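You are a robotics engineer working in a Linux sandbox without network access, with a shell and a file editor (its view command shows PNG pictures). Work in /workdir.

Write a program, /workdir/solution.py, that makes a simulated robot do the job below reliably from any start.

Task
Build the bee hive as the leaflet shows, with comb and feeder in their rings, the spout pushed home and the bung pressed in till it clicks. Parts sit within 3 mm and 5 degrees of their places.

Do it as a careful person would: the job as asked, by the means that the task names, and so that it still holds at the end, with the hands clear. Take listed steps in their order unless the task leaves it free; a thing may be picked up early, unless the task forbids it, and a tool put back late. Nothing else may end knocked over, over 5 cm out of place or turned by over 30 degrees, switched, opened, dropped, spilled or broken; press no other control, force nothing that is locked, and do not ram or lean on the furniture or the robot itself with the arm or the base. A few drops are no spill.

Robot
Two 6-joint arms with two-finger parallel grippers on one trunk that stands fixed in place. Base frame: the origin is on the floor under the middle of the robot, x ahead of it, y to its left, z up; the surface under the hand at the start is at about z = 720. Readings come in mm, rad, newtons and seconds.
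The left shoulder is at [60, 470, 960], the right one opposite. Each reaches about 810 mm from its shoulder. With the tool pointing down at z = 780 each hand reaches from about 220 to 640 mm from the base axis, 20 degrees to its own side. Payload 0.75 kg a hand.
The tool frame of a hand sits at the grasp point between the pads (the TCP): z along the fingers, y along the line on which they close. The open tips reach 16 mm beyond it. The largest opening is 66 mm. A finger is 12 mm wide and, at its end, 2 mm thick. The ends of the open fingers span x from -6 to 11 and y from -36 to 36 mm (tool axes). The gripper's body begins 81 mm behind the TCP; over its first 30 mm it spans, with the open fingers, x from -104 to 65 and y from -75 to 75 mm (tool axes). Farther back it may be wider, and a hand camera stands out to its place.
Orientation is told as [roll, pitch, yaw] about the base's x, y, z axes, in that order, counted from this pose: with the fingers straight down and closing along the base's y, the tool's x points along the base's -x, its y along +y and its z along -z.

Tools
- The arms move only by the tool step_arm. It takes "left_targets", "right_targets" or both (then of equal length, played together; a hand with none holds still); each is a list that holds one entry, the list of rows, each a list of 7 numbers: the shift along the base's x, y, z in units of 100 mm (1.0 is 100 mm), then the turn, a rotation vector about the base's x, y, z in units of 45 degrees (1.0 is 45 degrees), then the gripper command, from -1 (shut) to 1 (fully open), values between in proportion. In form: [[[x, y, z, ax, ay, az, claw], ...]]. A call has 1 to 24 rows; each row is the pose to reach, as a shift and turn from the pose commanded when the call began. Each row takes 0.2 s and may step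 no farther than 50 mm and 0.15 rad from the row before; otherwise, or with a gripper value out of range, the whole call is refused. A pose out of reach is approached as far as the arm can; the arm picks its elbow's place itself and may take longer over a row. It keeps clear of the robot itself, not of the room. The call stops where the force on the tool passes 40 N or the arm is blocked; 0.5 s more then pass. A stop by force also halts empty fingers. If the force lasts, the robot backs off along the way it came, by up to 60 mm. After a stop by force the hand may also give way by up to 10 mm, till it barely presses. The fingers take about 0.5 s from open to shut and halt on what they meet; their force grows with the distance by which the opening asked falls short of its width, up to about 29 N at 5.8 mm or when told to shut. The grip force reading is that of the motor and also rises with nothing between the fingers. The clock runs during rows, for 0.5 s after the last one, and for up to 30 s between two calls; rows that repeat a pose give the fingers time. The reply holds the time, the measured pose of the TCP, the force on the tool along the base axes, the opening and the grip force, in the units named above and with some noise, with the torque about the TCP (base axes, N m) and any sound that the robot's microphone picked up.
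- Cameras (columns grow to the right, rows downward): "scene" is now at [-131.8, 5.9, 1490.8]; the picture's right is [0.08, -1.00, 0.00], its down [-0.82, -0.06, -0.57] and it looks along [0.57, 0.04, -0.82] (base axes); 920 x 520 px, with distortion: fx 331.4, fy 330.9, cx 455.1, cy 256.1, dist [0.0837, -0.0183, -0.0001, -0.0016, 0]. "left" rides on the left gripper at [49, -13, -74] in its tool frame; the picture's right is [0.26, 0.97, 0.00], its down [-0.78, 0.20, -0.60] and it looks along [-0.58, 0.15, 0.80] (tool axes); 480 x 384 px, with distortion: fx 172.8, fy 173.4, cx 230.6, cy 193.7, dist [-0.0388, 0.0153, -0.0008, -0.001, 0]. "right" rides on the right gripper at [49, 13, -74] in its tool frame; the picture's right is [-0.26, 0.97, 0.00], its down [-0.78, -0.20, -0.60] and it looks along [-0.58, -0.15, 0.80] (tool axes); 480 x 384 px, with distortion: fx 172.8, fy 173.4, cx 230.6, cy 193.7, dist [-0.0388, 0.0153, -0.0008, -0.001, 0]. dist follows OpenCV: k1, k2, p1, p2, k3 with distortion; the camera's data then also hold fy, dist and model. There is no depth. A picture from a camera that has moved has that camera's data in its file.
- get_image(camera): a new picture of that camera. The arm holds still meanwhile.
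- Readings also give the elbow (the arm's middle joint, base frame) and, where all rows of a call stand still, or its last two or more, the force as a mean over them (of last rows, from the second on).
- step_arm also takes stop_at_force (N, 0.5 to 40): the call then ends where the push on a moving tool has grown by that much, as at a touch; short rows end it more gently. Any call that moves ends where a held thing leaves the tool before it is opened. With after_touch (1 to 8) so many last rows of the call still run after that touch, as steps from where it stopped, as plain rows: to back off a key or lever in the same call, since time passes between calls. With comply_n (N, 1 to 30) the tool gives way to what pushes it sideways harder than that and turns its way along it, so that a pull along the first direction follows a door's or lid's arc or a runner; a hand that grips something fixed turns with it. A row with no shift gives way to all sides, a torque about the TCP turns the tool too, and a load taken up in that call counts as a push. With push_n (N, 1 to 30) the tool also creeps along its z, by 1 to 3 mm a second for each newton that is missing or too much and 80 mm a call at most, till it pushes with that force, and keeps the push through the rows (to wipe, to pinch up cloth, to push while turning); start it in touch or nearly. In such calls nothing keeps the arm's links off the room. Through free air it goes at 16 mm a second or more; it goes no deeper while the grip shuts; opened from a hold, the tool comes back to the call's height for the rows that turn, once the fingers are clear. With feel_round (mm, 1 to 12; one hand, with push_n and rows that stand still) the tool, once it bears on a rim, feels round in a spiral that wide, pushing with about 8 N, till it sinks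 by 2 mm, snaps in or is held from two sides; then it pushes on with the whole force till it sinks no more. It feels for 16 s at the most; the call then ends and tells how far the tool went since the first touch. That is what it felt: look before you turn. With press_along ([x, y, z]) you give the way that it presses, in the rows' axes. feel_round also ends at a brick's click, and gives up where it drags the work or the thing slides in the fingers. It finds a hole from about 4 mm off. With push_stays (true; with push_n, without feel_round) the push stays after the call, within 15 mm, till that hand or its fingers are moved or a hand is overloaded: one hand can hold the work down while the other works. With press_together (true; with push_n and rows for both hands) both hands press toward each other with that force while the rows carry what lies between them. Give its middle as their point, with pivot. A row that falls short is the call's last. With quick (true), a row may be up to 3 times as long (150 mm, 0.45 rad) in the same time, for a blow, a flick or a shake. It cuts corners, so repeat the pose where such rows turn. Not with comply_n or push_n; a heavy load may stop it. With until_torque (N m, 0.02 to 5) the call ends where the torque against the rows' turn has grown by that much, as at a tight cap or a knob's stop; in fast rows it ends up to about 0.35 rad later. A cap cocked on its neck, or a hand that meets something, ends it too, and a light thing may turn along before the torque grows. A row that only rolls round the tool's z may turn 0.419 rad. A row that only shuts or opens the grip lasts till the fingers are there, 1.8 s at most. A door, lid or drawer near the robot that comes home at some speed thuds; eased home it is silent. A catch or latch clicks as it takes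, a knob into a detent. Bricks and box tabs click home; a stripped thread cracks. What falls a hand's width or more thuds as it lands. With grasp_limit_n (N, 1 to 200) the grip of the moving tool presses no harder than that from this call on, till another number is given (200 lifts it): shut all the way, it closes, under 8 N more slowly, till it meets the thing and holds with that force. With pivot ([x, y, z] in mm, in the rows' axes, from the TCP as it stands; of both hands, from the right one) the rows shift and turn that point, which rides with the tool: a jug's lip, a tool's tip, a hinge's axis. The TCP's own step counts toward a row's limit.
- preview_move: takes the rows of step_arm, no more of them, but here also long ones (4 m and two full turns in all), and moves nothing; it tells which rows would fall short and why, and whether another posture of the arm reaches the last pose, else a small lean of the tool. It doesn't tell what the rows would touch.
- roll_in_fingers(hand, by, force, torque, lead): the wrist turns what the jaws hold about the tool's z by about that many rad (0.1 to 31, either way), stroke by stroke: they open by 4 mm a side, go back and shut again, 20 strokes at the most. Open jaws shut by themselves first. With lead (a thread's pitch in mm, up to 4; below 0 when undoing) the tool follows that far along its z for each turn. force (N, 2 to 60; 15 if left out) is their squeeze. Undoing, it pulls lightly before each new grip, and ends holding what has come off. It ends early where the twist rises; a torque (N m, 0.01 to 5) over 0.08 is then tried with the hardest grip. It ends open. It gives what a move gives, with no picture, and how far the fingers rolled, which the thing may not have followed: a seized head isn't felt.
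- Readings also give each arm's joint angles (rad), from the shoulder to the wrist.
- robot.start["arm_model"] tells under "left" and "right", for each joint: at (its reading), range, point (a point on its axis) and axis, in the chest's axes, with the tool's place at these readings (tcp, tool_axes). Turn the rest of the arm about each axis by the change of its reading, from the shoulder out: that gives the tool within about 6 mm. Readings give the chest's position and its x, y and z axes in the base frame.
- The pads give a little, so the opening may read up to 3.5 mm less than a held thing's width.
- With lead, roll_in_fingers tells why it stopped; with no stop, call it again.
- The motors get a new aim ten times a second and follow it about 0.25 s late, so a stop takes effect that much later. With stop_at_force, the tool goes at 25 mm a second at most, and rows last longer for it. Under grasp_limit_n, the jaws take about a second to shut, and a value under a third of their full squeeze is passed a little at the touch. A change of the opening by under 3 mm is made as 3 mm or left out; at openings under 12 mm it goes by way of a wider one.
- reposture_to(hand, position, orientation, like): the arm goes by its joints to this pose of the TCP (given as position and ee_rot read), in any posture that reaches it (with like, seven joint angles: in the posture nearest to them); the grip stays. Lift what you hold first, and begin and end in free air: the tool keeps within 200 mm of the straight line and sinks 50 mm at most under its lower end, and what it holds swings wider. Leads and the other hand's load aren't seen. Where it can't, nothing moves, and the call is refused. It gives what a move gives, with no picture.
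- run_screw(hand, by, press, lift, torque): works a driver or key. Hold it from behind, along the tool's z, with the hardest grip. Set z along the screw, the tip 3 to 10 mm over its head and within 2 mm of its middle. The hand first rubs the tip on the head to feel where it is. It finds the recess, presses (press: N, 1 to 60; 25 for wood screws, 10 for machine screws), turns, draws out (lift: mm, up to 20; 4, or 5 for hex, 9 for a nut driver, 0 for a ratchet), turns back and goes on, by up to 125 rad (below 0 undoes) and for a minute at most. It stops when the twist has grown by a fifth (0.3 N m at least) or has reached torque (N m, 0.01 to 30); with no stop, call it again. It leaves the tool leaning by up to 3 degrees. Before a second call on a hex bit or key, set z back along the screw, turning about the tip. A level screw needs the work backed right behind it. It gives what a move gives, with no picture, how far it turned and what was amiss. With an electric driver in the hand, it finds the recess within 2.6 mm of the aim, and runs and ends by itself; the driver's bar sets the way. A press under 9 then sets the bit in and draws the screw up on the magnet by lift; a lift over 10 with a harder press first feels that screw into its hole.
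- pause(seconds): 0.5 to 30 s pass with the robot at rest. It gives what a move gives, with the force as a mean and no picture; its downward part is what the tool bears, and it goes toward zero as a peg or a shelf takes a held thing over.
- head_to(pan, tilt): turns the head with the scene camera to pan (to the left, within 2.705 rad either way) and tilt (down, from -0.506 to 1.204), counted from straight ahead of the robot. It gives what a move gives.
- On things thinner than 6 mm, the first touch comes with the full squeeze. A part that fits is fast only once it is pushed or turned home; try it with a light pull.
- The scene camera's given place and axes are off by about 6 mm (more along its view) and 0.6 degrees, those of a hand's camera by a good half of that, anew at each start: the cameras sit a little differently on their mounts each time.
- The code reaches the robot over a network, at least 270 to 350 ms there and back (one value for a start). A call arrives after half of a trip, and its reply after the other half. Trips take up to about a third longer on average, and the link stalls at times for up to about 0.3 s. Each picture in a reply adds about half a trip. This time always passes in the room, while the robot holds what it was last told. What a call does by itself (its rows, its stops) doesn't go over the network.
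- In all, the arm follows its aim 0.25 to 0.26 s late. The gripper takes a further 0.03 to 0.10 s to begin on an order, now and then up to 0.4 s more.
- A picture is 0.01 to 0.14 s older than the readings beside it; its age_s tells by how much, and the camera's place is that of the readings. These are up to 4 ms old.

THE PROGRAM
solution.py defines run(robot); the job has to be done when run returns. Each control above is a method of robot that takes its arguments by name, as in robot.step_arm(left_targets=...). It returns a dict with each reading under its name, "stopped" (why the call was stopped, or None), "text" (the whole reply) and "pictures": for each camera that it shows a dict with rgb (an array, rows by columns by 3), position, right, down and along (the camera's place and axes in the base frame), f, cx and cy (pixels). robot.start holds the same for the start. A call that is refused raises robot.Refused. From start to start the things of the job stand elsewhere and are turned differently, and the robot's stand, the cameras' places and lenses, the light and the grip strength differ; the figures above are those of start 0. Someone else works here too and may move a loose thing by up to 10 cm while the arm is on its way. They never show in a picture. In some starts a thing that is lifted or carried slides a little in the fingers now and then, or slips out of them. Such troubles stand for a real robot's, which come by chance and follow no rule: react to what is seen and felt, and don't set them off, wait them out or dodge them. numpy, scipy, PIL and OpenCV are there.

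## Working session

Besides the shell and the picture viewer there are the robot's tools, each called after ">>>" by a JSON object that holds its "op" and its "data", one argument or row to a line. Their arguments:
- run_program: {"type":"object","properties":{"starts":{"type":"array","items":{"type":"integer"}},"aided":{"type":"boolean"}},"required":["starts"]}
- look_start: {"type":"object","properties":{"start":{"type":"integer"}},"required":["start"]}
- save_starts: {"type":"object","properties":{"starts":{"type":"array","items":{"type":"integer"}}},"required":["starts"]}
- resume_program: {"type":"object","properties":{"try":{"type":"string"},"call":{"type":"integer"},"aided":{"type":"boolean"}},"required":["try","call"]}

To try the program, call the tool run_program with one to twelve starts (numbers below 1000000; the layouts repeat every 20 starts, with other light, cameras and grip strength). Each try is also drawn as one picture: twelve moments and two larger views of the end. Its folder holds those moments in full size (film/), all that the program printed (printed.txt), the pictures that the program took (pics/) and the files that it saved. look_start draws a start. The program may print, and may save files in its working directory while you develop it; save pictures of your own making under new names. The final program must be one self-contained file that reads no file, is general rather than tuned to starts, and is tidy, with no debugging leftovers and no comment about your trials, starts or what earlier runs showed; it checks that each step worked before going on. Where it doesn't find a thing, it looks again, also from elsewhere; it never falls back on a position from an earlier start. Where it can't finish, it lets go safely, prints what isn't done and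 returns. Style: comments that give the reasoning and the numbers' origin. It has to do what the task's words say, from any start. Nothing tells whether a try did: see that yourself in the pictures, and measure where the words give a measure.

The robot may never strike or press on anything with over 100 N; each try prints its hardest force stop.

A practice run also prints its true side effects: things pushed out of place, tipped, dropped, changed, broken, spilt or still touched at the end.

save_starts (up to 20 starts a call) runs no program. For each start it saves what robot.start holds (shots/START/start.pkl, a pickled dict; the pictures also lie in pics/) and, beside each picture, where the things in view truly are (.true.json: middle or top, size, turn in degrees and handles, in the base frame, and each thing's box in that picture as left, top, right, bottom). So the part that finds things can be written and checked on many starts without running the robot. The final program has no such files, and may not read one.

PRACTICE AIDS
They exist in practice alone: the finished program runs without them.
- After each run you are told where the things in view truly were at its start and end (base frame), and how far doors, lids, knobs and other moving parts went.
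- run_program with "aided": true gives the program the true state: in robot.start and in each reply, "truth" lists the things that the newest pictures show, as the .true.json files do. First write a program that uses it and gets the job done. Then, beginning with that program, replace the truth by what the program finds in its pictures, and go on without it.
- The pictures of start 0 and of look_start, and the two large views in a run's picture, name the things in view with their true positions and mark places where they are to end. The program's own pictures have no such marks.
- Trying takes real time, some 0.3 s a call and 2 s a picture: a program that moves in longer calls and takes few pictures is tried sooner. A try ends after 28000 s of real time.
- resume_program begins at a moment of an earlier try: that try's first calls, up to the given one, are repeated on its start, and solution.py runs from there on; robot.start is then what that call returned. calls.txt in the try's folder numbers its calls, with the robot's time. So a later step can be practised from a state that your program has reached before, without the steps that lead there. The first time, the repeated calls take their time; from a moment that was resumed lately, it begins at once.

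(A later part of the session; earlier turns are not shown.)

View /workdir/dev/v.png

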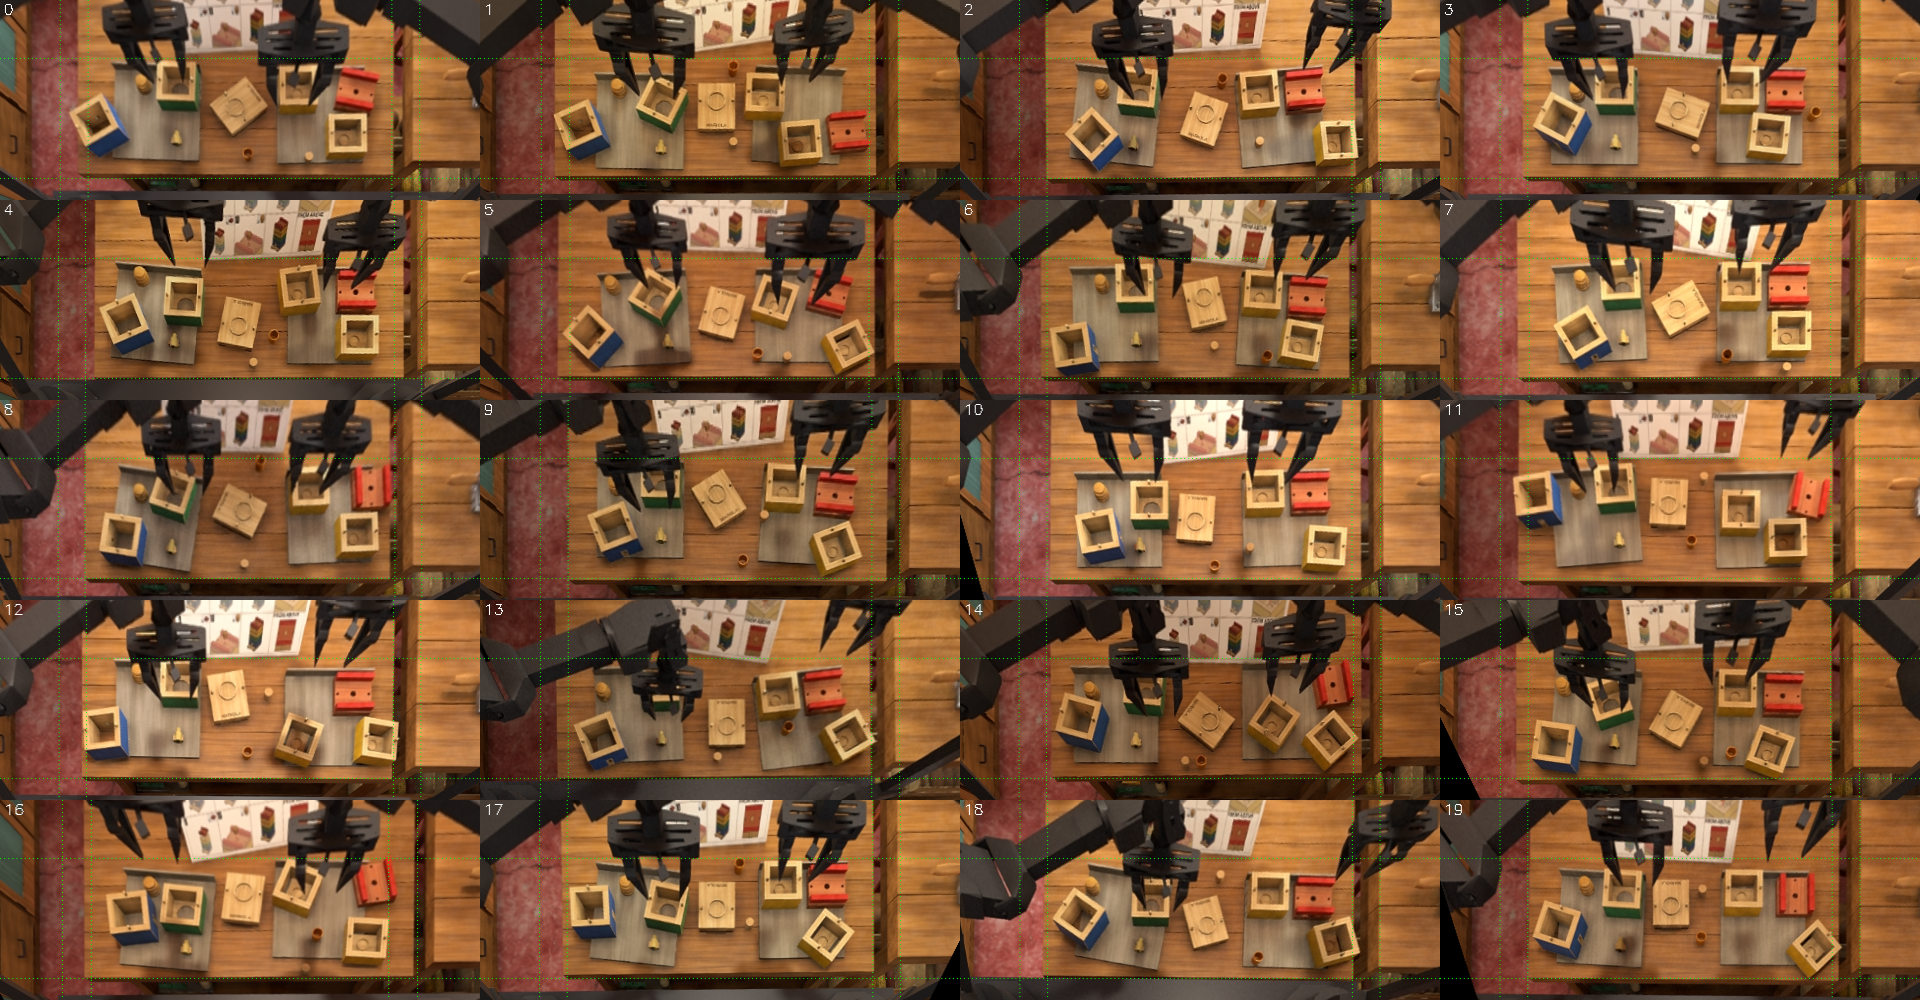

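```bash
cd /workdir/dev; python3 - <<'E'
from lib import *
import re
for f in sorted(glob.glob('/workdir/runs/02[24]*/notes.txt')):
    print(f.split('/')[-2],end=': ')
    for name in ('spout','bung','feeder','comb'):
        v=[(float(m[2]),float(m[3]),m[1]) for m in re.finditer(r'track (?:left|right) '+name+r' (ok|FAIL) met (\S+) sc (\S+) sh (?:1.00|0.9.)',open(f).read())]
        if v: a=np.array([x[:2] for x in v]); print(name,'n%d F%d met %.2f/%.2f sc %.2f/%.2f'%(len(v),sum(x[2]=='FAIL' for x in v),a[:,0].min(),np.median(a[:,0]),a[:,1].min(),np.median(a[:,1])),end=' | ')
    print()
E
python3 rp.py 024_start27 127:spout 133:spout 135:spout; cp v.png v2.png; python3 rp.py 024_start28 $(grep -E "track (left|right) comb" ../runs/024_start28/notes.txt | sed 's/\[\([0-9]*\)\].*/\1/' | uniq | awk '$1>79 && $1<92' | head -3 | sed 's/$/:comb/'); python3 -c "
import cv2,numpy as np
a,b=cv2.imread('v2.png'),cv2.imread('v.png'); cv2.imwrite('v.png',np.vstack([a[:480,:1440],b[:480,:1440]]))"
```

```text
022_start21: spout n7 F0 met 0.39/0.55 sc 0.41/0.47 | bung n4 F0 met 0.54/0.56 sc 0.53/0.56 | feeder n6 F0 met 0.66/0.71 sc 0.19/0.60 | comb n5 F0 met 0.45/0.52 sc 0.36/0.38 | 
022_start33: spout n3 F0 met 0.50/0.56 sc 0.42/0.48 | bung n4 F0 met 0.48/0.51 sc 0.58/0.62 | feeder n4 F0 met 0.60/0.62 sc 0.48/0.61 | comb n5 F0 met 0.43/0.55 sc 0.32/0.40 | 
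022_start45: spout n2 F0 met 0.47/0.48 sc 0.38/0.42 | bung n1 F0 met 0.54/0.54 sc 0.52/0.52 | feeder n1 F0 met 0.69/0.69 sc 0.78/0.78 | comb n5 F0 met 0.28/0.41 sc 0.34/0.50 | 
022_start56: spout n3 F0 met 0.35/0.43 sc 0.35/0.38 | bung n4 F0 met 0.39/0.53 sc 0.46/0.57 | feeder n4 F0 met 0.44/0.69 sc 0.33/0.55 | comb n9 F1 met 0.18/0.29 sc 0.23/0.48 | 
024_start22: spout n3 F0 met 0.46/0.49 sc 0.38/0.46 | bung n2 F0 met 0.52/0.55 sc 0.52/0.55 | feeder n4 F0 met 0.58/0.69 sc 0.60/0.65 | comb n5 F0 met 0.32/0.47 sc 0.39/0.49 | 
024_start23: spout n1 F0 met 0.41/0.41 sc 0.46/0.46 | bung n2 F0 met 0.50/0.57 sc 0.54/0.70 | feeder n1 F0 met 0.64/0.64 sc 0.63/0.63 | comb n9 F0 met 0.31/0.36 sc 0.35/0.45 | 
024_start24: spout n3 F0 met 0.55/0.61 sc 0.28/0.42 | bung n2 F0 met 0.59/0.68 sc 0.57/0.69 | feeder n2 F0 met 0.73/0.73 sc 0.41/0.52 | comb n4 F0 met 0.44/0.56 sc 0.33/0.50 | 
024_start25: spout n3 F0 met 0.40/0.40 sc 0.33/0.39 | bung n3 F0 met 0.47/0.60 sc 0.45/0.56 | feeder n4 F0 met 0.46/0.70 sc 0.60/0.67 | comb n5 F0 met 0.26/0.36 sc 0.37/0.43 | 
024_start26: spout n3 F1 met 0.30/0.37 sc 0.44/0.45 | bung n5 F0 met 0.44/0.48 sc 0.48/0.58 | feeder n4 F0 met 0.41/0.42 sc 0.55/0.58 | comb n6 F1 met 0.20/0.34 sc 0.35/0.41 | 
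024_start27: spout n9 F4 met 0.28/0.33 sc 0.23/0.31 | bung n5 F1 met 0.23/0.52 sc 0.12/0.60 | feeder n7 F0 met 0.37/0.69 sc 0.35/0.52 | comb n8 F3 met 0.30/0.34 sc 0.29/0.33 | 
024_start28: spout n1 F0 met 0.56/0.56 sc 0.50/0.50 | bung n2 F0 met 0.56/0.61 sc 0.74/0.77 | feeder n1 F0 met 0.79/0.79 sc 0.78/0.78 | comb n14 F2 met 0.24/0.33 sc 0.30/0.41 | 
024_start29: spout n3 F0 met 0.48/0.59 sc 0.39/0.50 | bung n6 F3 met 0.17/0.35 sc 0.15/0.36 | feeder n6 F0 met 0.63/0.71 sc 0.47/0.56 | comb n5 F0 met 0.46/0.54 sc 0.28/0.37 | 
024_start30: spout n3 F0 met 0.36/0.40 sc 0.32/0.36 | bung n2 F0 met 0.50/0.52 sc 0.49/0.52 | feeder n6 F0 met 0.34/0.62 sc 0.47/0.61 | comb n5 F0 met 0.24/0.29 sc 0.34/0.40 | 
024_start31: spout n3 F0 met 0.51/0.55 sc 0.45/0.48 | bung n3 F0 met 0.41/0.42 sc 0.48/0.57 | feeder n6 F0 met 0.56/0.64 sc 0.49/0.57 | comb n5 F0 met 0.35/0.50 sc 0.35/0.42 | 
024_start32: spout n1 F0 met 0.44/0.44 sc 0.45/0.45 | bung n1 F0 met 0.58/0.58 sc 0.67/0.67 | feeder n2 F0 met 0.74/0.74 sc 0.62/0.69 | comb n13 F10 met 0.11/0.18 sc 0.13/0.28 | 
024_start34: spout n7 F0 met 0.34/0.39 sc 0.38/0.43 | bung n2 F0 met 0.49/0.51 sc 0.57/0.60 | feeder n6 F3 met 0.32/0.52 sc 0.42/0.61 | comb n5 F0 met 0.31/0.34 sc 0.35/0.41 | 
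```

View /workdir/dev/v.png

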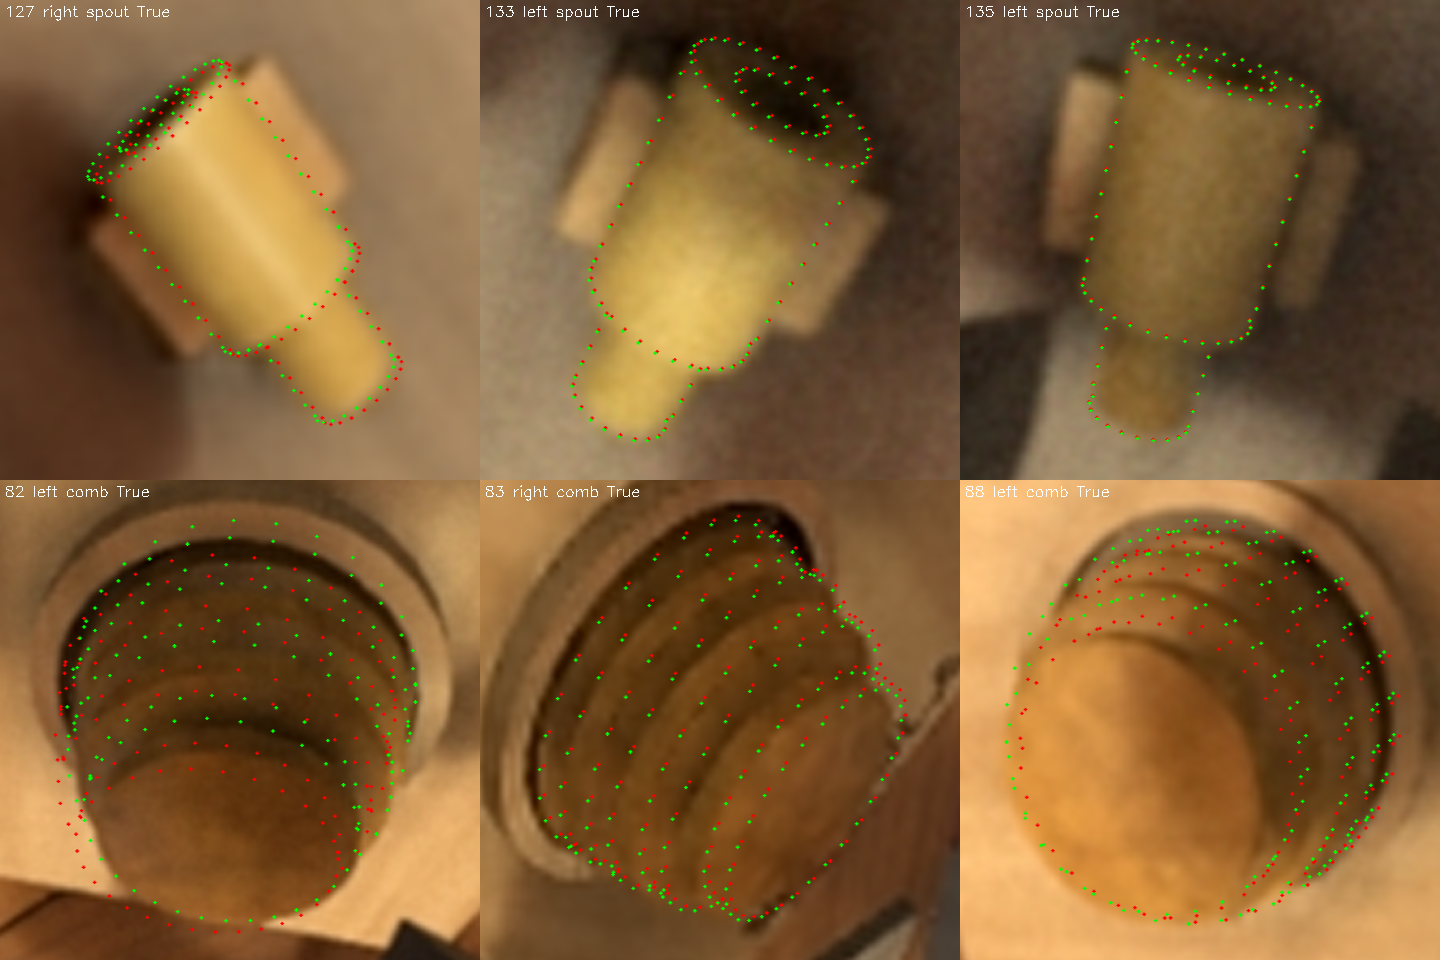

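```bash
cd /workdir/dev; cp -r ../src ../src_024; cat > t.py <<'E'
from ed import *
sub('b_shapes.py','''    cones are (x, y, r0, z0, r1, z1): their outlines depend on the viewpoint.
''','''    cones are (x, y, r0, z0, r1, z1) and bulges (radius, z, rounding) about the part's
    axis: their outlines depend on the viewpoint.
''')
sub('b_shapes.py','''colours, cones=(), yaws=(0,), twins=(), rest=np.eye(4)):
        self.solids, self.edges, self.cones = solids, np.vstack(edges), cones
''','''colours, cones=(), yaws=(0,), twins=(), rest=np.eye(4), bulges=()):
        self.solids, self.edges, self.cones, self.bulges = solids, np.vstack(edges), cones, bulges
''')
sub('b_shapes.py','''        rows = np.vstack(rows)
        return rows[~self''','''        if self.bulges:
            rows = []
        for radius, z, rounding in self.bulges:
            core = circle(0, 0, z, radius - rounding)[:, :3]
            out, view = unit(core * (1, 1, 0)), unit(eye - core)
            normal = unit(view[:, 2:] * out - (out * view).sum(1)[:, None] * Z) * np.sign(view[:, 2:])
            rows.append(np.c_[core + rounding * normal, np.cross(normal, view)])
        rows = np.vstack(rows)
        return rows[~self''')
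E
python3 t.py; cat > k6.py <<'E'
from lib import *
import built
if not os.path.exists('comb.pkl'):
    data=[]
    for run in sorted(glob.glob('/workdir/runs/02[24]_*')):
        R=Run(run.split('/')[-1]); seen=set()
        for e in R.tracks:
            if e['name']=='comb' and e['cam']!='scene' and e['ok'] and e['n'] not in seen and '32' not in run:
                seen.add(e['n']); p=R.pic(e['n']); p.maps=None; w=R.world(e); si=w.sight(p,'comb')
                p.rgb=p.rgb.astype(np.uint8)
                par=w.parent['comb']; kind='held' if par in SIDES else 'ring' if par=='floor' or norm((w.pose('comb')-w.pose('floor'))[:2,3])<10 else 'table'
                data.append((run[-2:],e['n'],kind,p,si.blockers,e['T'],w.pose(p.camera+' camera')))
    pickle.dump(data,open('comb.pkl','wb'))
data=pickle.load(open('comb.pkl','rb'))
for d in data: d[3].rgb=d[3].rgb.astype(np.float32)
def ev(shape):
    out={}
    for run,n,kind,p,bl,T,C in data:
        si=Sight(p,shape,bl); U,I,pull,met=si.fit(T,spread(4,5),(3,3,2,1.5,1.5)); W=C@U
        out.setdefault(kind,[]).append([met,np.degrees(np.arccos(min(1,W[2,2]))),W[2,3]-(746 if kind=='ring' else 728)])
    return ' | '.join('%s n%d met %.3f tilt %.1f/%.1f z %.1f±%.1f'%(k,len(v),np.mean(v,0)[0],np.median(v,0)[1],np.percentile(v,90,0)[1],np.median(v,0)[2],np.std(v,0)[2]) for k,v in sorted(out.items()))
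old=SHAPES['comb']; print('old',ev(old))
def mk(b,lo=0):
    s=copy.copy(old); s.bulges=b; return s
if __name__=='__main__':
  for r in (2,3,4):
    for dr in (0,.5): print(r,dr,ev(mk([(R+dr,z,r) for R,z in ((25,4),(24,12),(22,20),(18,28))])))
E
python3 k6.py
```

```text
old held n84 met 0.455 tilt 1.0/5.6 z 33.0±9.0 | ring n35 met 0.374 tilt 0.8/11.5 z 0.8±3.4 | table n34 met 0.448 tilt 0.5/1.1 z 0.6±2.7
2 0 held n84 met 0.482 tilt 3.6/6.1 z 34.3±9.0 | ring n35 met 0.393 tilt 3.4/11.2 z 1.9±3.6 | table n34 met 0.452 tilt 1.4/4.5 z 1.8±2.6
2 0.5 held n84 met 0.462 tilt 2.0/6.6 z 34.2±9.1 | ring n35 met 0.365 tilt 2.3/12.2 z 1.3±3.1 | table n34 met 0.448 tilt 1.8/3.9 z 0.6±2.8
3 0 held n84 met 0.482 tilt 1.2/5.5 z 34.2±9.1 | ring n35 met 0.395 tilt 1.5/11.1 z 2.1±3.3 | table n34 met 0.457 tilt 2.3/4.3 z 1.7±2.6
3 0.5 held n84 met 0.472 tilt 1.1/6.7 z 33.4±9.1 | ring n35 met 0.370 tilt 1.2/12.1 z 0.7±3.2 | table n34 met 0.455 tilt 1.5/4.1 z 0.3±2.8
4 0 held n84 met 0.468 tilt 2.0/6.2 z 33.5±9.1 | ring n35 met 0.384 tilt 1.5/10.9 z 1.6±3.3 | table n34 met 0.466 tilt 2.0/4.4 z 1.3±2.8
4 0.5 held n84 met 0.473 tilt 2.3/6.2 z 32.7±9.1 | ring n35 met 0.373 tilt 1.6/12.0 z 0.1±3.4 | table n34 met 0.443 tilt 1.0/3.5 z -0.1±2.7
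```

```bash
cd /workdir/dev; cat > k7.py <<'E'
from k6 import *
def met(b): 
    s=mk(b); return np.mean([Sight(p,s,bl).fit(T,spread(4,5),(3,2,1.5))[3] for run,n,kind,p,bl,T,C in data if kind!='ring'])
b=np.array([(25,4,3),(24,12,3),(22,20,3),(18,28,3)],float); best=met(b.tolist())
for step in (.8,.4):
  for it in range(2):
    for i in range(4):
        for j in range(3):
            for s in (step,-step):
                c=b.copy(); c[i,j]+=s; m=met(c.tolist())
                if m>best+1e-4: b,best=c,m; break
    print(b.ravel(),best,flush=True)
print(ev(mk(b.tolist()))); print(ev(mk(b[1:].tolist())))
E
timeout 550 python3 k7.py
```

```text
old held n84 met 0.455 tilt 1.0/5.6 z 33.0±9.0 | ring n35 met 0.374 tilt 0.8/11.5 z 0.8±3.4 | table n34 met 0.448 tilt 0.5/1.1 z 0.6±2.7
[24.2  4.   3.8 23.2 12.   2.2 21.2 20.   2.2 18.  28.8  3. ] 0.5868472726653103
[24.2  4.   3.8 23.2 12.   2.2 20.4 20.   1.4 18.  28.8  3. ] 0.5890911171557058
[24.2  4.   3.8 23.2 12.   2.2 20.4 20.   1.4 18.  28.8  3. ] 0.5890911171557058
[24.2  4.   3.8 23.2 12.   2.2 20.4 20.   1.4 18.  28.8  3. ] 0.5890911171557058
held n84 met 0.575 tilt 2.3/6.2 z 33.1±9.2 | ring n35 met 0.495 tilt 3.4/9.3 z 1.2±4.2 | table n34 met 0.629 tilt 2.6/4.0 z 0.7±3.2
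held n84 met 0.556 tilt 2.9/6.4 z 32.5±9.1 | ring n35 met 0.493 tilt 3.1/9.3 z 1.3±4.1 | table n34 met 0.629 tilt 2.6/4.0 z 0.7±3.2/workdir/dev/built.py:152: RuntimeWarning: invalid value encountered in divide
  foot = middle + np.clip((self.centre - middle) @ way / (way @ way), 0, 1)[:, None] * way
```

```bash
cd /workdir/dev; cp ../src_024/*.py ../src/; cat > t.py <<'E'
from ed import *
# ---- shapes
span('b_shapes.py','    yaws are the turns that','        self.spots = ','''    yaws are the turns that a search has to try, twins the further turns after
    which the part looks nearly the same, rests its poses over its footprint (the
    usual one first), levels the heights at which other parts can lie on it, and
    blur the mm by which its edges may differ from these.
    """

    def __init__(self, solids, edges, colours, cones=(), yaws=(0,), twins=(),
                 rests=(np.eye(4),), levels=(), blur=0.25):
        self.solids, self.edges, self.cones = solids, np.vstack(edges), cones
        self.yaws, self.twins, self.rests, self.levels, self.blur = yaws, twins, rests, levels, blur
''')
sub('b_shapes.py','range(0, 90, 9), (90, 180, 270))','range(0, 90, 9), (90, 180, 270), levels=[h + 5])')
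sub('b_shapes.py','range(0, 90, 9), (90,))','range(0, 90, 9), (90,), levels=[5, h + 5])')
sub('b_shapes.py','cones, range(0, 180, 9), (180,))','cones, range(0, 180, 9), (180,),\n                 levels=[FLOOR_H + 2])')
sub('b_shapes.py','colours, yaws=range(0, 180, 9))','colours, yaws=range(0, 180, 9), levels=[LID_H])')
sub('b_shapes.py',"""    'comb': round_shape('wax', [(r, z, r, z + 4) for r, z in ((25, 2), (24, 10), (22, 18), (18, 26))]),
""","""    # The comb is four rounded discs, and its ring hides the lowest 5 mm.
    'comb': round_shape('wax', [(25, 5, 25, 6), (24, 10, 24, 14), (22, 18, 22, 22), (18, 26, 18, 30)], blur=0.7),
""")
sub('b_shapes.py',"rest=shift(22, 0, 11) @ turn(Y, -90)),","rests=[IN_CHOCKS]),")
sub('b_shapes.py',"BUNG_SHANK, BUNG_H = 12.0, 28.0\n","BUNG_SHANK, BUNG_H = 12.0, 28.0\nIN_CHOCKS = shift(22, 0, 11) @ turn(Y, -90)     # the spout's pose over its footprint\n")
# ---- world
span('e_world.py','    def slip(self','    def update(self','''    def slip(self, name, amount):
        """Allows that a part has slid by so many mm: between the pads, or on what it lies on."""
        if self.parent[name] in SIDES:
            slide = spread((1, 0.15, 1), (0.5, 1.2, 0.2), inv(self.local[name]) @ PAD)
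        else:
            slide = spread((1, 1, 0), (0, 0, 0.5), inv(self.rest(name)))
        self.loosen(name, amount ** 2 * slide)

''')
span('e_world.py','    def footprint(self','    def groups(self','''    def rest(self, name):
        """The way of resting that a part's pose is nearest to."""
        up = self.pose(name)[2, :3]
        return max(SHAPES[name].rests, key=lambda rest: rest[2, :3] @ up)

    def footprint(self, name):
        return self.pose(name) @ inv(self.rest(name))

    def area(self):
        """Corners of the table's top as far as the leaflet. The boards lie about its middle."""
        if not all(board in self.local for board in BOARDS):
            return np.array([270.0, -680]), np.array([720.0, 680])
        middle = np.mean([self.pose(board)[:2, 3] for board in BOARDS], 0)
        return middle - (205, 540), middle + (215, 540)

    def ground(self, name, T):
        """The height of the table or board under a part at T, None if it may hang over an edge."""
        if name in BOARDS:
            return TABLE_Z
        points = apply(T, np.vstack([SHAPES[name].centre, SHAPES[name].skin]))
        for board in set(BOARDS) & set(self.local):
            inside = (150, 155) - np.abs(apply(inv(self.pose(board)), points)[:, :2])
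            if inside[0].min() > 10:
                return TABLE_Z + BOARD_H
            if inside.min(1).max() > -5:
                return None
        return TABLE_Z

    def aloft(self, name):
        """Whether a part is on something higher than a board."""
        return self.footprint(name)[2, 3] > TABLE_Z + 2 * BOARD_H + 2

    def stand(self, name):
        """Takes in that a loose part stands level on the table or on a board, if it can be so."""
        if self.aloft(name):
            return
        height, sigma = self.ground(name, self.pose(name)), np.array([0.2, 0.15 * DEG, 0.15 * DEG])
        if height is None:
            height, sigma = TABLE_Z + BOARD_H / 2, np.array([3, 4 * DEG, 4 * DEG])

        def measure():
            F, J = self.footprint(name), self.locate(name)[1]
            rise = np.r_[Z, np.cross(F[:3, 3], Z)] @ J
            return np.r_[height - F[2, 3], np.cross(F[:3, 2], Z)[:2]], np.vstack([rise, J[3:5]])

        self.update(measure, np.diag(sigma ** 2), gate=30)

''')
sub('e_world.py','''        # The shapes' own sizes are no surer than 0.25 mm, and in a partial view no errors cancel.
        bias = np.hypot(bias, 0.25) / min''','''        # The shape's own errors add to it, and in a partial view no errors cancel.
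        bias = np.hypot(bias, shape.blur) / min''')
span('e_world.py','    def follow(self','    def untwin(self','''    def follow(self, picture, names, slider, amounts):
        """Tracks parts that ride on the slider. While none fits, it allows for ever more of a slide."""
        P = self.P.copy()
        for amount in amounts:
            self.slip(slider, amount)
            if any([self.track(picture, name) for name in names]):
                return True
        self.P = P
        return False

''')
span('e_world.py','    def search(self',None,'''    def scan(self, picture, name, rest, height, circles, under=()):
        """Looks for a part resting so at this height, within the circles (middle, radius).

        Gives pairs of a score and a pose, the best first. Only the parts under it may overlap it.
        """
        shape, sight = SHAPES[name], self.sight(picture, name)
        camera = self.pose(f'{picture.camera} camera')
        view, middle = inv(camera), apply(rest, shape.centre)
        taken = [(inv(self.pose(other)), SHAPES[other]) for other in self.parts()
                 if other not in (name, *under) and (other in BOARDS) == (name in BOARDS)]
        low, high = self.area()
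        lying = shape.round and abs(rest[2, 2]) < 0.5
        yaws = range(0, 360, 20) if lying else shape.yaws

        def placed(spot, yaw):
            return shift(*spot[:2], height) @ turn(Z, yaw) @ shift(*-middle[:2], 0) @ rest

        def attempt(spot, yaw, reach):
            score, T = sight.match(view @ placed(spot, yaw), reach)
            ray = camera[:3, :3] @ apply(T, shape.centre)
            spot = camera[:3, 3] + ray * (height + middle[2] - camera[2, 3]) / ray[2]
            gaps = [norm(np.maximum(np.abs(apply(into, spot) - other.centre) - other.half, 0))
                    for into, other in taken]
            free = min(gaps, default=np.inf) > 0.5 * shape.radius
            return score * (free and (low < spot[:2]).all() and (spot[:2] < high).all()), spot, yaw

        # Within a tile of a ninth of the camera's height the perspective hardly
        # changes, so there the part's picture can simply be shifted about.
        tile = max(20, (camera[2, 3] - height) / 9)
        found = []
        for spot in grid(*map(np.arange, low, high + tile / 2, (tile, tile)), [height + middle[2]]):
            if any(norm(spot[:2] - point[:2]) > radius + tile for point, radius in circles):
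                continue
            seen = apply(view, spot)
            if not picture.within(picture.pixels(seen)) or seen[2] < 0.5 * norm(seen):
                continue
            reach = int(min(0.65 * tile * picture.K[0, 0] / seen[2], 30))
            if sight.evidence(view @ placed(spot, yaws[0]), reach)[1].max() > 0.25:
                found.append(max((attempt(spot, yaw, reach) for yaw in yaws), key=first))
        found.sort(key=first, reverse=True)
        steps = (-5, -2.5, 0, 2.5, 5) if len(yaws) > 1 else (0,)
        results = []
        for _, spot, yaw in found[:8]:
            _, spot, yaw = max((attempt(spot, yaw + step, 4) for step in steps), key=first)
            score, spot, yaw = max((attempt(spot, yaw + twin, 1) for twin in (0, *shape.twins)), key=first)
            results.append((score, placed(spot, yaw)))
        return sorted(results, key=first, reverse=True)

    def search(self, picture, name, circles=(), fallen=False):
        """Like scan(), on the table. A fallen part may rest in any way, and on other parts."""
        rests, places = SHAPES[name].rests, [(TABLE_Z + (name not in BOARDS) * BOARD_H / 2, circles)]
        hive = [part for part in self.parts() if part == 'floor' or self.parent[part] not in (None, *SIDES)]
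        for other in set(self.parts()) - {name}:
            point = self.pose(other)[:3, 3]
            places += [(point[2] + level, [*circles, (point, 80)], hive if other in hive else [other])
                       for level in SHAPES[other].levels]
        tries = itertools.product(rests, places) if fallen else [(rests[0], places[0])]
        return sorted((found for rest, place in tries for found in self.scan(picture, name, rest, *place)[:2]),
                      key=first, reverse=True)
''')
# ---- rig
span('f_rig.py','        for side in SIDES:\n            q = self.world.q[side]\n            # aim is','    def take(self','''        self.take_aim()
        for side in SIDES:
            told = Picture(side, robot.start['pictures'][side]).told
            self.mount[side] = inv(forward(side, self.world.q[side])) @ told
            self.world.put(f'{side} camera', side, self.mount[side], spread(3, 0.3))

    def take_aim(self):
        """At the start and after a stop, the robot commands what keeps the arms where they are.

        aim is the commanded posture, trim the part of the lag that slack() misses.
        """
        for side, q in self.world.q.items():
            self.aim[side], self.trim[side] = q + self.slack(side, q)[0], np.zeros(6)

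''')
sub('f_rig.py','''                box(0, 1500, right - 50, -1500, 0, 1010),           # neighbours' things
                box(0, 1500, left + 50, 1500, 0, 1010)]''','''                box(0, 1500, right - 35, -1500, 0, 1010),           # neighbours' things
                box(0, 1500, left + 35, 1500, 0, 1010)]''')
sub('f_rig.py','''A stop ends it with a Setback."""''','''A stop or a slip ends it with a Setback."""''')
span('f_rig.py','            self.take(self.robot.step_arm','    def drive(self','''            openings = dict(self.world.opening)
            self.take(self.robot.step_arm(**{f'{side}_targets': [targets]}, **options))
            self.aim[side] = chunk[-1]
            if self.reply['stopped']:
                self.take_aim()
                raise Setback(f'the {side} arm {self.reply["stopped"]}')
            for hand in SIDES:
                if self.held(hand) and self.world.opening[hand] < openings[hand] - 3.5:
                    raise Setback(f'the {self.held(hand)} slips from the fingers')

''')
sub('f_rig.py','''the lag that remains mends the trim.
''','''the lag that remains mends the trim.
        Rows count from the robot's own command, so a lag after long moves also mends the aim.
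''')
sub('f_rig.py','''            self.trim[side] += 0.4 * (q - self.world.q[side]) * (q != start)
''','''            lag = (q - self.world.q[side]) * (q != start)
            self.trim[side] += 0.4 * lag
            self.aim[side] = self.aim[side] - 0.2 * lag * (len(path) > 6)
''')
sub('f_rig.py','''        park = inverse(side, PARK[side])
''','''        if ends[1] < 2:
            raise NoWay(f'no room for the {side} hand there')
        park = inverse(side, PARK[side])
''')
# ---- job
sub('g_job.py','''SLID = spread((1, 1, 0), (0, 0, 0.5))       # what a touch may do to a thing on the table
''','')
sub('g_job.py',"inv(SHAPES[name].rest) @ grasp((-15","inv(IN_CHOCKS) @ grasp((-15")
sub('g_job.py',"""        z, width = {'comb': (14, 48),""","""        # So high that the tips stay clear of the rings and the lid.
        z, width = {'comb': (17.5, 48),""")
span('g_job.py','        self.source = {}','    def inspect(self','''        self.handled = set()        # parts that a hand has had, and that may have fallen
        self.source = {}            # where each part was last picked up
        self.chocks = self.drawn = None     # the spout's pose in its chocks, and drawn back from them
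        self.views = 0

    # -- finding the parts

    def loose(self):
        return [name for name in self.world.parts() if name not in BOARDS and not self.world.parent[name]]

    def lay_out(self, name, T):
        self.world.put(name, None, T, spread((12, 12, 5), (4, 4, 6)))
        self.inspected.discard(name)

    def overview(self):
        """Parks the arms and brings the layout up to date from the scene camera."""
        world = self.world
        for side in SIDES:
            self.park(side)
        picture = self.picture('scene')
        if 'scene camera' not in world.local:
            world.put('scene camera', None, picture.told, spread(6, 0.6))
        new = []
        for name in SHAPES:
            if world.parent.get(name) or (name == 'floor' and self.built):
                continue
            score = 0
            if name in world.local:
                sight, T = world.sight(picture, name), world.relative('scene camera', name)[0]
                score = sight.match(T, 2)[0]
                if score > 2 * FOUND or sight.edges(T)[1] < 0.6 or name in BOARDS or world.aloft(name):
                    continue
            found = world.search(picture, name)
            if found and found[0][0] > max(FOUND, 1.5 * score):
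                self.lay_out(name, found[0][1])
                new.append(name)
        for name in new:
            world.stand(name)
            world.track(picture, name)

    def spot(self, picture, name, untwin=False):
        """Finds a loose part in a hand's picture, also if it has been moved."""
        world = self.world
        if name != 'floor' and world.aloft(name):
            self.see_hive(picture)
        if world.track(picture, name, untwin):
            return True
        for score, T in world.search(picture, name, [(world.pose(name)[:3, 3], 130)], name in self.handled)[:3]:
            before = copy.deepcopy(world.__dict__)
            self.lay_out(name, T)
            world.stand(name)
            if score > FOUND and world.track(picture, name, True):
                return True
            world.__dict__ = before
        return False

''')
sub('g_job.py','''            for score, F in world.search(picture, name)[:1]:
                if score > FOUND:
                    self.lay_out(name, F)
                    if world.stand(name) and self.inspect_anyhow(name):
''','''            for score, T in world.search(picture, name, fallen=name in self.handled)[:1]:
                if score > FOUND:
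                    self.lay_out(name, T)
                    world.stand(name)
                    if self.inspect_anyhow(name):
''')
span('g_job.py','''            self.make_sure_of(name)

    def see_hive''','    # -- taking hold','''            self.make_sure_of(name)
        self.chocks = self.world.pose('spout')

    def see_hive(self, picture, slides=(0,)):
        """Fits the hive's top parts that show well; tells whether any did."""
        world = self.world
        names = [name for name in ['floor'] + self.built if not SHAPES[name].round][::-1][:3]
        shown = [name for name in names if len(world.sight(picture, name).edges(
            world.relative(f'{picture.camera} camera', name)[0])[0]) > 20]
        return world.follow(picture, shown, 'floor', slides)

    def find_hive(self, side):
        """Measures the hive anew with a hand that has a clear view. A touch may have shoved it."""
        if not self.see_hive(self.picture(side), (1, 5, 15, 30)):
            raise Setback('the hive is not where it was')

    def see(self, side, name):
        """Fits the hive and a part on it or on its way there; tells whether the part showed."""
        picture = self.picture(side)
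        self.see_hive(picture)
        return self.world.follow(picture, [name], name, (0, 4, 8))

''')
sub('g_job.py','''    def reach(self, side''','''    def feasible(self, *arguments, **options):
        try:
            return bool(self.plan(*arguments, **options))
        except Setback:
            return False

    def reach(self, side''')
span('g_job.py','''        self.travel(side, inverse(side, world.pose(name) @ G @ shift(0, 0, -55)), opening)''','''        T = world.pose(name) @ G
        if not seen''','''        self.park(other_side(side))
        self.travel(side, inverse(side, world.pose(name) @ G @ shift(0, 0, -55)), opening)
        planned, seen = world.pose(name) @ G, True
        if world.parent[name]:
            self.find_hive(side)
        else:
            world.slip(name, 1)
            seen = self.spot(self.picture(side), name)
''')
span('g_job.py','    def shut(self','    def tool_for(self','''    def shut(self, side, name, width, force=200):
        self.handled.add(name)
        self.grip(side, 0, force)
        if not width - 5 < self.world.opening[side] < width + 3:
            self.world.loosen(name, spread(5, 3))
            self.drawn = None
            raise Setback(f'the fingers missed the {name}')

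    def pick(self, side, name, G):
        world, width = self.world, grasps(name)[1]
        T = self.reach(side, name, G, min(width + 20, FULL_OPENING))
        self.slide(side, T, 8)
        self.settle(side, T, world.pose(side)[:3, 3], (1.2, 1.2, 1.5))
        self.shut(side, name, width)
        self.source[name] = world.pose(name)
        world.pinch(name, side, G)
        self.lift(side, 25)

    def let_go(self, side, name, parent, rise=35):
        self.grip(side, min(grasps(name)[1] + 12, FULL_OPENING))
        self.world.attach(name, parent, spread(2, 2))
        self.lift(side, rise)

''')
span('g_job.py','''        world.slip(name, 2)
        world.follow''','    # -- the floor','''        world.follow(self.picture(side), [name], name, (2, 4, 8))
        T = self.tool_for(name, goal)
        self.slide(side, shift(0, 0, 8) @ T)
        self.slide(side, shift(0, 0, -1.5) @ T, 4, free=False)
        self.let_go(side, name, None)
        world.loosen(name, spread(2, 2))
        world.stand(name)
        self.inspected.discard(name)

    def free_places(self, name, keep_off):
        """A few poses on level ground near the site, away from the other parts and these points."""
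        world, shape, site = self.world, SHAPES[name], self.site()[:3, 3]
        rest, groups = shape.rests[0], world.groups((name, *BOARDS, *SIDES))
        groups += [(world.pose(board), SHAPES[board].solids[1:]) for board in BOARDS]
        groups += [(shift(*point), [post(0, 0, 115, 0, 40)]) for point in keep_off]
        groups.append((self.chocks, [post(0, 0, 35, 0, 110)]))      # room to grasp the spout from behind
        others, size = Solids(groups), norm(apply(rest, shape.skin)[:, :2]).max()
        low, high = world.area()
        spots = []
        for point in grid(*map(np.arange, low + (45 + size, 130), high - (110, 130), (15, 15)), [0]):
            room = others.distance(point[None] + (TABLE_Z + 24) * Z, 200)[0] - size
            heights = {world.ground(name, shift(*point + 12 * np.array([x, y, 0])) @ rest)
                       for x in (-1, 1) for y in (-1, 1) if room > 8}
            if len(heights) == 1 and None not in heights:
                point[2] = heights.pop()
                spots.append((norm(point - site) - 4 * min(room, 55), shift(*point)))
        chosen = []
        for _, F in sorted(spots, key=first):
            if all(norm(F[:3, 3] - other[:3, 3]) > 60 for other in chosen):
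                chosen.append(F)
        return [F @ turn(Z, angle) @ rest for F in chosen[:6] for angle in AROUND[::2]]

    def relocate(self, name, goals):
        if not goals:
            raise Setback(f'no better place for the {name}')
        side, G, goal = self.plan(name, grasps(name), goals, 25)
        self.pick(side, name, G)
        self.set_down(side, name, goal)

    def make_room(self, name, ways):
        """Sets a part's nearest neighbours aside while they leave no way to grasp it."""
        world, here = self.world, self.world.pose(name)[:3, 3]
        others = set(self.loose()) - {name, 'floor', 'spout'}
        for other in sorted(others, key=lambda other: norm(world.pose(other)[:3, 3] - here))[:2]:
            if not self.feasible(name, ways) and self.feasible(name, ways, ignore=others):
                self.make_sure_of(other)
                self.relocate(other, self.free_places(other, [here, world.pose('floor')[:3, 3]]))

    def make_handy(self, name, goals, rise):
        """Plans a part's way to one of the goals. If no grasp serves both ends, it first
        turns the part where it stands or sets it down elsewhere."""
        world, ways = self.world, grasps(name)
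        self.make_room(name, ways)
        with contextlib.suppress(Setback):
            return self.plan(name, ways, goals, rise)
        if SHAPES[name].round or world.aloft(name):
            places = self.free_places(name, [world.pose('floor')[:3, 3]])
        else:
            places = [world.pose(name) @ turn(Z, angle) for angle in (90, 180, 270)]
            places = [T for T in places if self.feasible(name, ways, goals, rise, here=T)]
        self.relocate(name, places)
        self.make_sure_of(name)
        return self.plan(name, ways, goals, rise)

''')
span('g_job.py','''    def free_places(self, name, keep_off):
        """A few poses on level ground near the site, away from the other parts and these points."""
        world, site = ''','    def clear_site','')
sub('g_job.py','''            self.park(other_side(side))
            # The ring is''','''            # The ring is''')
sub('g_job.py','''        world.loosen('floor', SLID)
        if not self.see_hive(self.picture(side)):
            raise Setback('the hive is not where it was')
''','''        self.find_hive(side)
''')
span('g_job.py','    def seated(self','    def tool_at','''    def seated(self, name):
        """Whether the estimate has a part in its seat.

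        Pegs and rings allow no in-between: a part that is down is in its place, and one
        that misses stands some 5 mm too high. So the limits across can be generous.
        """
        offset, degrees = miss(name, self.world.pose(name), self.seat(name))
        across, angle = (4.5, 7) if SHAPES[name].round else (7, 4.5)
        return abs(offset[2]) < 2.7 and norm(offset[:2]) < across and degrees < angle

''')
span('g_job.py','    def rub(self','    def draw_back','''    def rub(self, side, name, reach, depth):
        """Strokes a part that stands on the rim of its seat, so that it is bound to come over it."""
        T, strokes = self.tool_at(name, depth), star(reach)
        self.wiggle(side, [T] * len(strokes), self.world.pose(name)[:3, 3], strokes)
        self.world.slip('floor', reach / 2)

    def look_again(self, side, name):
        """Measures a held part anew, as it may have slid; tells whether the watching hand saw it."""
        self.world.slip(name, 1.5)
        self.world.slip('floor', 1.5)
        return self.see(other_side(side), name)

''')
span('g_job.py','''                    self.rub(side, name, reach)
            if self''','''            self.draw_back(side, name)''','''                    self.rub(side, name, reach, guide - 5)
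            if self.to_go(name)[2] < guide - 2.3:
                self.slide(side, self.tool_at(name, -1.5), 3, free=False)
                if self.to_go(name)[2] > 1.5:
                    self.rub(side, name, 2, -3)
            self.look_again(side, name)
            if self.seated(name):
                return
''')
sub('g_job.py','''            if not self.see_hive(self.picture(watcher)):
                raise Setback('the hive is not where it was')
''','''            self.find_hive(watcher)
''')
sub('g_job.py',"self.rub(side, 'bung', reach)","self.rub(side, 'bung', reach, BUNG_SHANK - 5)")
sub('g_job.py','''        self.park(other_side(side))
        T = self.reach(''','''        T = self.reach(''',2)
sub('g_job.py',"self.world.loosen('floor', SLID)\n        if not any","self.world.slip('floor', 1)\n        if not any")
span('g_job.py','''        world, rest = self.world, SHAPES['spout'].rest''','''        T = self.reach(side, 'spout', G, 29''','''        world = self.world
        point = world.pose('spout')[:3, 3]
        if norm(point - self.chocks[:3, 3]) > 30 or (self.drawn is not None and norm(point - self.drawn[:3, 3]) < 6):
            return
        # The chocks reach up to its axis. The tips rest on them, and pinch lightly.
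        ways = [inv(IN_CHOCKS) @ tiptoe((-8, 0, 12), azimuth, lean) for azimuth in (0, 180) for lean in LEANS], 10
        self.make_room('spout', ways)
        side, G, _ = self.plan('spout', ways)
''')
sub('g_job.py',"self.source['spout'] = world.pose('spout')","self.drawn = world.pose('spout')")
span('g_job.py','    def drop(self','    def steps(self','''    def drop(self, name):
        """Takes in that a part has left the fingers: it lies on the hive or on the table below."""
        world = self.world
        world.attach(name, None, spread(6, 4))
        if SEATS[name][0] in ('floor', *self.built) and norm(self.to_go(name)[:2]) < 15:
            world.local[name] = self.seat(name) @ shift(0, 0, GUIDE[name] / 2)
        else:
            F = world.footprint(name)
            self.lay_out(name, shift(*F[:2, 3], TABLE_Z + BOARD_H / 2) @ turn(Z, heading(F[:3, 0])) @ world.rest(name))

    def put_back(self, side, name):
        """Sets a held part down where it came from, but rather on the table than on the hive."""
        world, source = self.world, self.source[name]
        if 'frame' in name and 4 < world.opening[side] < 12:       # it hangs by a peg
            pad = apply(inv(world.local[name]), PAD[:3, 3])
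            peg = np.sign(pad[0]) * PEG_X, 0, 2 * SHAPES[name].half[2] - PEG_H / 2
            world.put(name, side, world.local[name] @ shift(*pad - peg), spread(3, 8, shift(*peg)))
        self.lift(side, 40)
        goals = [source] * (source[2, 3] < TABLE_Z + FLOOR_H)
        for goal in itertools.chain(goals, self.free_places(name, [world.pose('floor')[:3, 3]]), [source]):
            with contextlib.suppress(NoWay):
                return self.set_down(side, name, goal)
        raise Setback(f'no place to set the {name} down')

    def free_hands(self):
        """After a setback: puts back what is still held, opens the fingers and draws off."""
        world = self.world
        for side in SIDES:
            name = self.held(side)
            if self.asked[side] > 0:
                continue
            self.take(self.robot.pause(seconds=0.5))
            if name in SEATS and world.opening[side] < 4:
                self.drop(name)
            elif name in SEATS and not self.sticks(name) and name in self.source:
                self.put_back(side, name)
                continue
            elif name:
                world.attach(name, None, spread(4, 4))
            self.grip(side, min(world.opening[side] + 14, FULL_OPENING))
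            self.lift(side, 40)
        for name in set(world.parts()) - {*self.built, *BOARDS}:
            if world.parent[name]:
                world.attach(name, None, spread(4, 4))

''')
E
python3 t.py; grep -n "SLID\|\.rest\b" ../src/*.py; python3 -c "
import lib" 
```

```text
../src/e_world.py:114:            slide = spread((1, 1, 0), (0, 0, 0.5), inv(self.rest(name)))
../src/e_world.py:143:        return self.pose(name) @ inv(self.rest(name))
../src/g_job.py:767:            self.lay_out(name, shift(*F[:2, 3], TABLE_Z + BOARD_H / 2) @ turn(Z, heading(F[:3, 0])) @ world.rest(name))
```

```bash
cd /workdir/dev; cat > t.py <<'E'
from ed import *
sub('g_job.py','''        point = world.pose('spout')[:3, 3]
        if norm(point - self.chocks[:3, 3]) > 30 or (self.drawn is not None and norm(point - self.drawn[:3, 3]) < 6):
''','''        if self.drawn is not None and norm((world.pose('spout') - self.drawn)[:3, 3]) < 6:
''')
sub('g_job.py','''        self.shut(side, name, width)
        self.source[name] = world.pose(name)
''','''        self.shut(side, name, width)
''')
sub('g_job.py','''        self.handled.add(name)
''','''        self.source[name] = self.world.pose(name)
''')
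sub('g_job.py','''        self.handled = set()        # parts that a hand has had, and that may have fallen
        self.source = {}            # where each part was last picked up
''','''        self.source = {}            # where each part was last picked up; only these may have fallen
''')
sub('g_job.py','name in self.handled','name in self.source',2)
sub('g_job.py',' and not self.sticks(name) and name in self.source:',' and not self.sticks(name):')
sub('g_job.py','''        self.world.put(name, None, T, spread((12, 12, 5), (4, 4, 6)))
''','''        self.world.put(name, None, T, spread(5, 4))
        self.world.slip(name, 11)
''')
sub('g_job.py','''            self.see_hive(picture)
        if world.track(picture, name, untwin)''','''            self.see_hive(picture, (1, 5))
        if world.track(picture, name, untwin)''')
sub('g_job.py','''        self.lift(side, 40)
        goals = ''','''        self.lift(side, 40)
        with contextlib.suppress(NoWay):
            self.park(other_side(side))
        goals = ''')
sub('g_job.py','[self.free_hands] + [','[self.free_hands] * 2 + [')
sub('f_rig.py','span = max(self.asked[side], self.world.opening[side])','span = self.world.opening[side] if self.held(side) else self.asked[side]')
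sub('/workdir/dev/wrap.py'[9:],"lambda s, r, pic, name, *a: note('  search'","lambda s, r, pic, name, *a, **k: note('  search'")
sub('dev/wrap.py',"F[:2, 3].round().tolist()","F[:3, 3].round().tolist(), round(F[2, 2])")
sub('dev/mock.py',"s.o[h]=s.width if o==0 else o","s.o[h]=s.width if o==0 else o")
E
python3 t.py; bash mock.sh | cut -c1-260
```

```text
0 cpu 20 sim 536 calls 194 pics 102 fee:l0 flo:l10 com:l0 blu:l10 spo:l0 spo:l10 blu:l10 gre:l0 yel:r30 yel:r30 fee:l10 lid:r30 bun:r30 lid:l20
1 cpu 24 sim 541 calls 201 pics 105 bun:r0 flo:r20 com:l20 blu:l0 spo:l0 spo:l10 blu:r10 gre:l20 yel:r10 yel:r0 fee:r40 fee:r10 lid:r10 bun:r10 lid:r20
2 cpu 20 sim 480 calls 177 pics 99 flo:r10 com:l20 blu:l0 spo:l0 spo:l10 blu:r10 gre:l20 yel:r10 yel:r10 fee:r30 lid:r10 bun:r20 lid:r20
3 cpu 23 sim 506 calls 188 pics 102 bun:r0 flo:r20 com:l10 blu:l10 spo:l0 spo:l10 blu:r10 gre:l20 yel:r10 yel:r0 fee:r10 lid:r20 bun:r20 lid:r20
4 cpu 26 sim 520 calls 197 pics 105 fee:r0 bun:r0 flo:r0 com:l20 blu:l0 spo:l0 spo:l10 blu:r0 gre:l20 yel:r0 yel:r10 fee:r0 lid:r0 bun:r0 lid:r10
5 cpu 21 sim 495 calls 179 pics 99 flo:l10 com:l10 blu:l0 spo:l0 spo:l10 blu:l10 gre:l0 yel:r20 yel:r20 fee:r30 lid:r30 bun:r30 lid:l20
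6 cpu 24 sim 511 calls 190 pics 102 bun:r0 flo:r20 com:l20 blu:l0 spo:l0 spo:l10 blu:r10 gre:l20 yel:r10 yel:r0 fee:r10 lid:r10 bun:r10 lid:r20
7 cpu 23 sim 513 calls 186 pics 101 flo:r20 flo:r10 com:l20 blu:l20 spo:l0 spo:l10 blu:r10 gre:l20 yel:r10 yel:r0 fee:r10 lid:r10 bun:r20 lid:r20
8 cpu 23 sim 557 calls 208 pics 106 bun:r0 flo:r10 com:l30 blu:l0 blu:l30 spo:l0 spo:l10 blu:r0 gre:l30 yel:r0 yel:r0 fee:r40 fee:r0 lid:r10 bun:r10 lid:r10 FAIL 11 no clear way for the left arm
9 cpu 20 sim 541 calls 201 pics 104 fee:r0 flo:l40 flo:r10 com:l20 blu:l0 spo:l0 spo:l10 blu:l10 gre:l20 yel:r0 yel:r0 fee:r20 lid:r20 bun:r20 lid:r20
10 cpu 22 sim 535 calls 199 pics 104 fee:r0 flo:r20 flo:r10 com:l20 blu:l0 spo:l0 spo:l10 blu:r10 gre:l0 yel:r10 yel:r10 fee:r10 lid:r10 bun:r20 lid:r20
11 cpu 19 sim 511 calls 189 pics 102 fee:r0 flo:r30 com:l20 blu:l20 spo:l0 spo:l10 blu:r10 gre:l20 yel:r10 yel:r0 fee:r10 lid:r20 bun:r30 lid:r20
12 cpu 19 sim 516 calls 190 pics 102 fee:r0 flo:r30 com:l40 blu:l30 spo:l0 spo:l10 blu:r0 gre:l30 yel:r0 yel:r0 fee:r0 lid:r0 bun:r10 lid:r10
13 cpu 22 sim 515 calls 189 pics 102 bun:r0 flo:r0 com:l40 blu:l40 spo:l0 spo:l20 blu:r0 gre:l40 yel:r0 yel:r0 fee:r0 lid:r0 bun:r0 lid:r0
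14 cpu 19 sim 580 calls 211 pics 108 fee:l0 bun:r30 flo:l30 com:l10 blu:l0 spo:l0 spo:l10 blu:l10 gre:l20 yel:r30 yel:r30 fee:l20 lid:r0 lid:r40 bun:r40 lid:l30
15 cpu 22 sim 505 calls 186 pics 102 bun:r0 flo:r10 com:l20 blu:l0 spo:l0 spo:l10 blu:r10 gre:l20 yel:r10 yel:r10 fee:r10 lid:r10 bun:r20 lid:r20
16 cpu 17 sim 406 calls 145 pics 82 flo:l20 com:l0 blu:l0 spo:l0 spo:l10 blu:l10 gre:l0 yel:r30 yel:r30 fee:r30 lid:r50 FAIL 10 no clear way for the right arm
17 cpu 24 sim 509 calls 187 pics 102 bun:r0 flo:r10 com:l30 blu:l30 spo:l0 spo:l10 blu:r0 gre:l30 yel:r0 yel:r10 fee:r30 lid:r0 bun:r0 lid:r10
18 cpu 22 sim 520 calls 187 pics 99 flo:r0 com:l40 blu:l40 spo:l0 spo:l20 blu:r0 gre:r20 yel:r0 yel:r10 fee:r10 lid:r0 bun:r20 lid:r0
19 cpu 21 sim 554 calls 209 pics 107 fee:r0 bun:r30 flo:r30 flo:r10 com:l20 blu:l0 spo:l0 spo:l10 blu:r10 gre:l20 yel:r10 yel:r10 fee:r10 lid:r10 bun:r20 lid:r20
```

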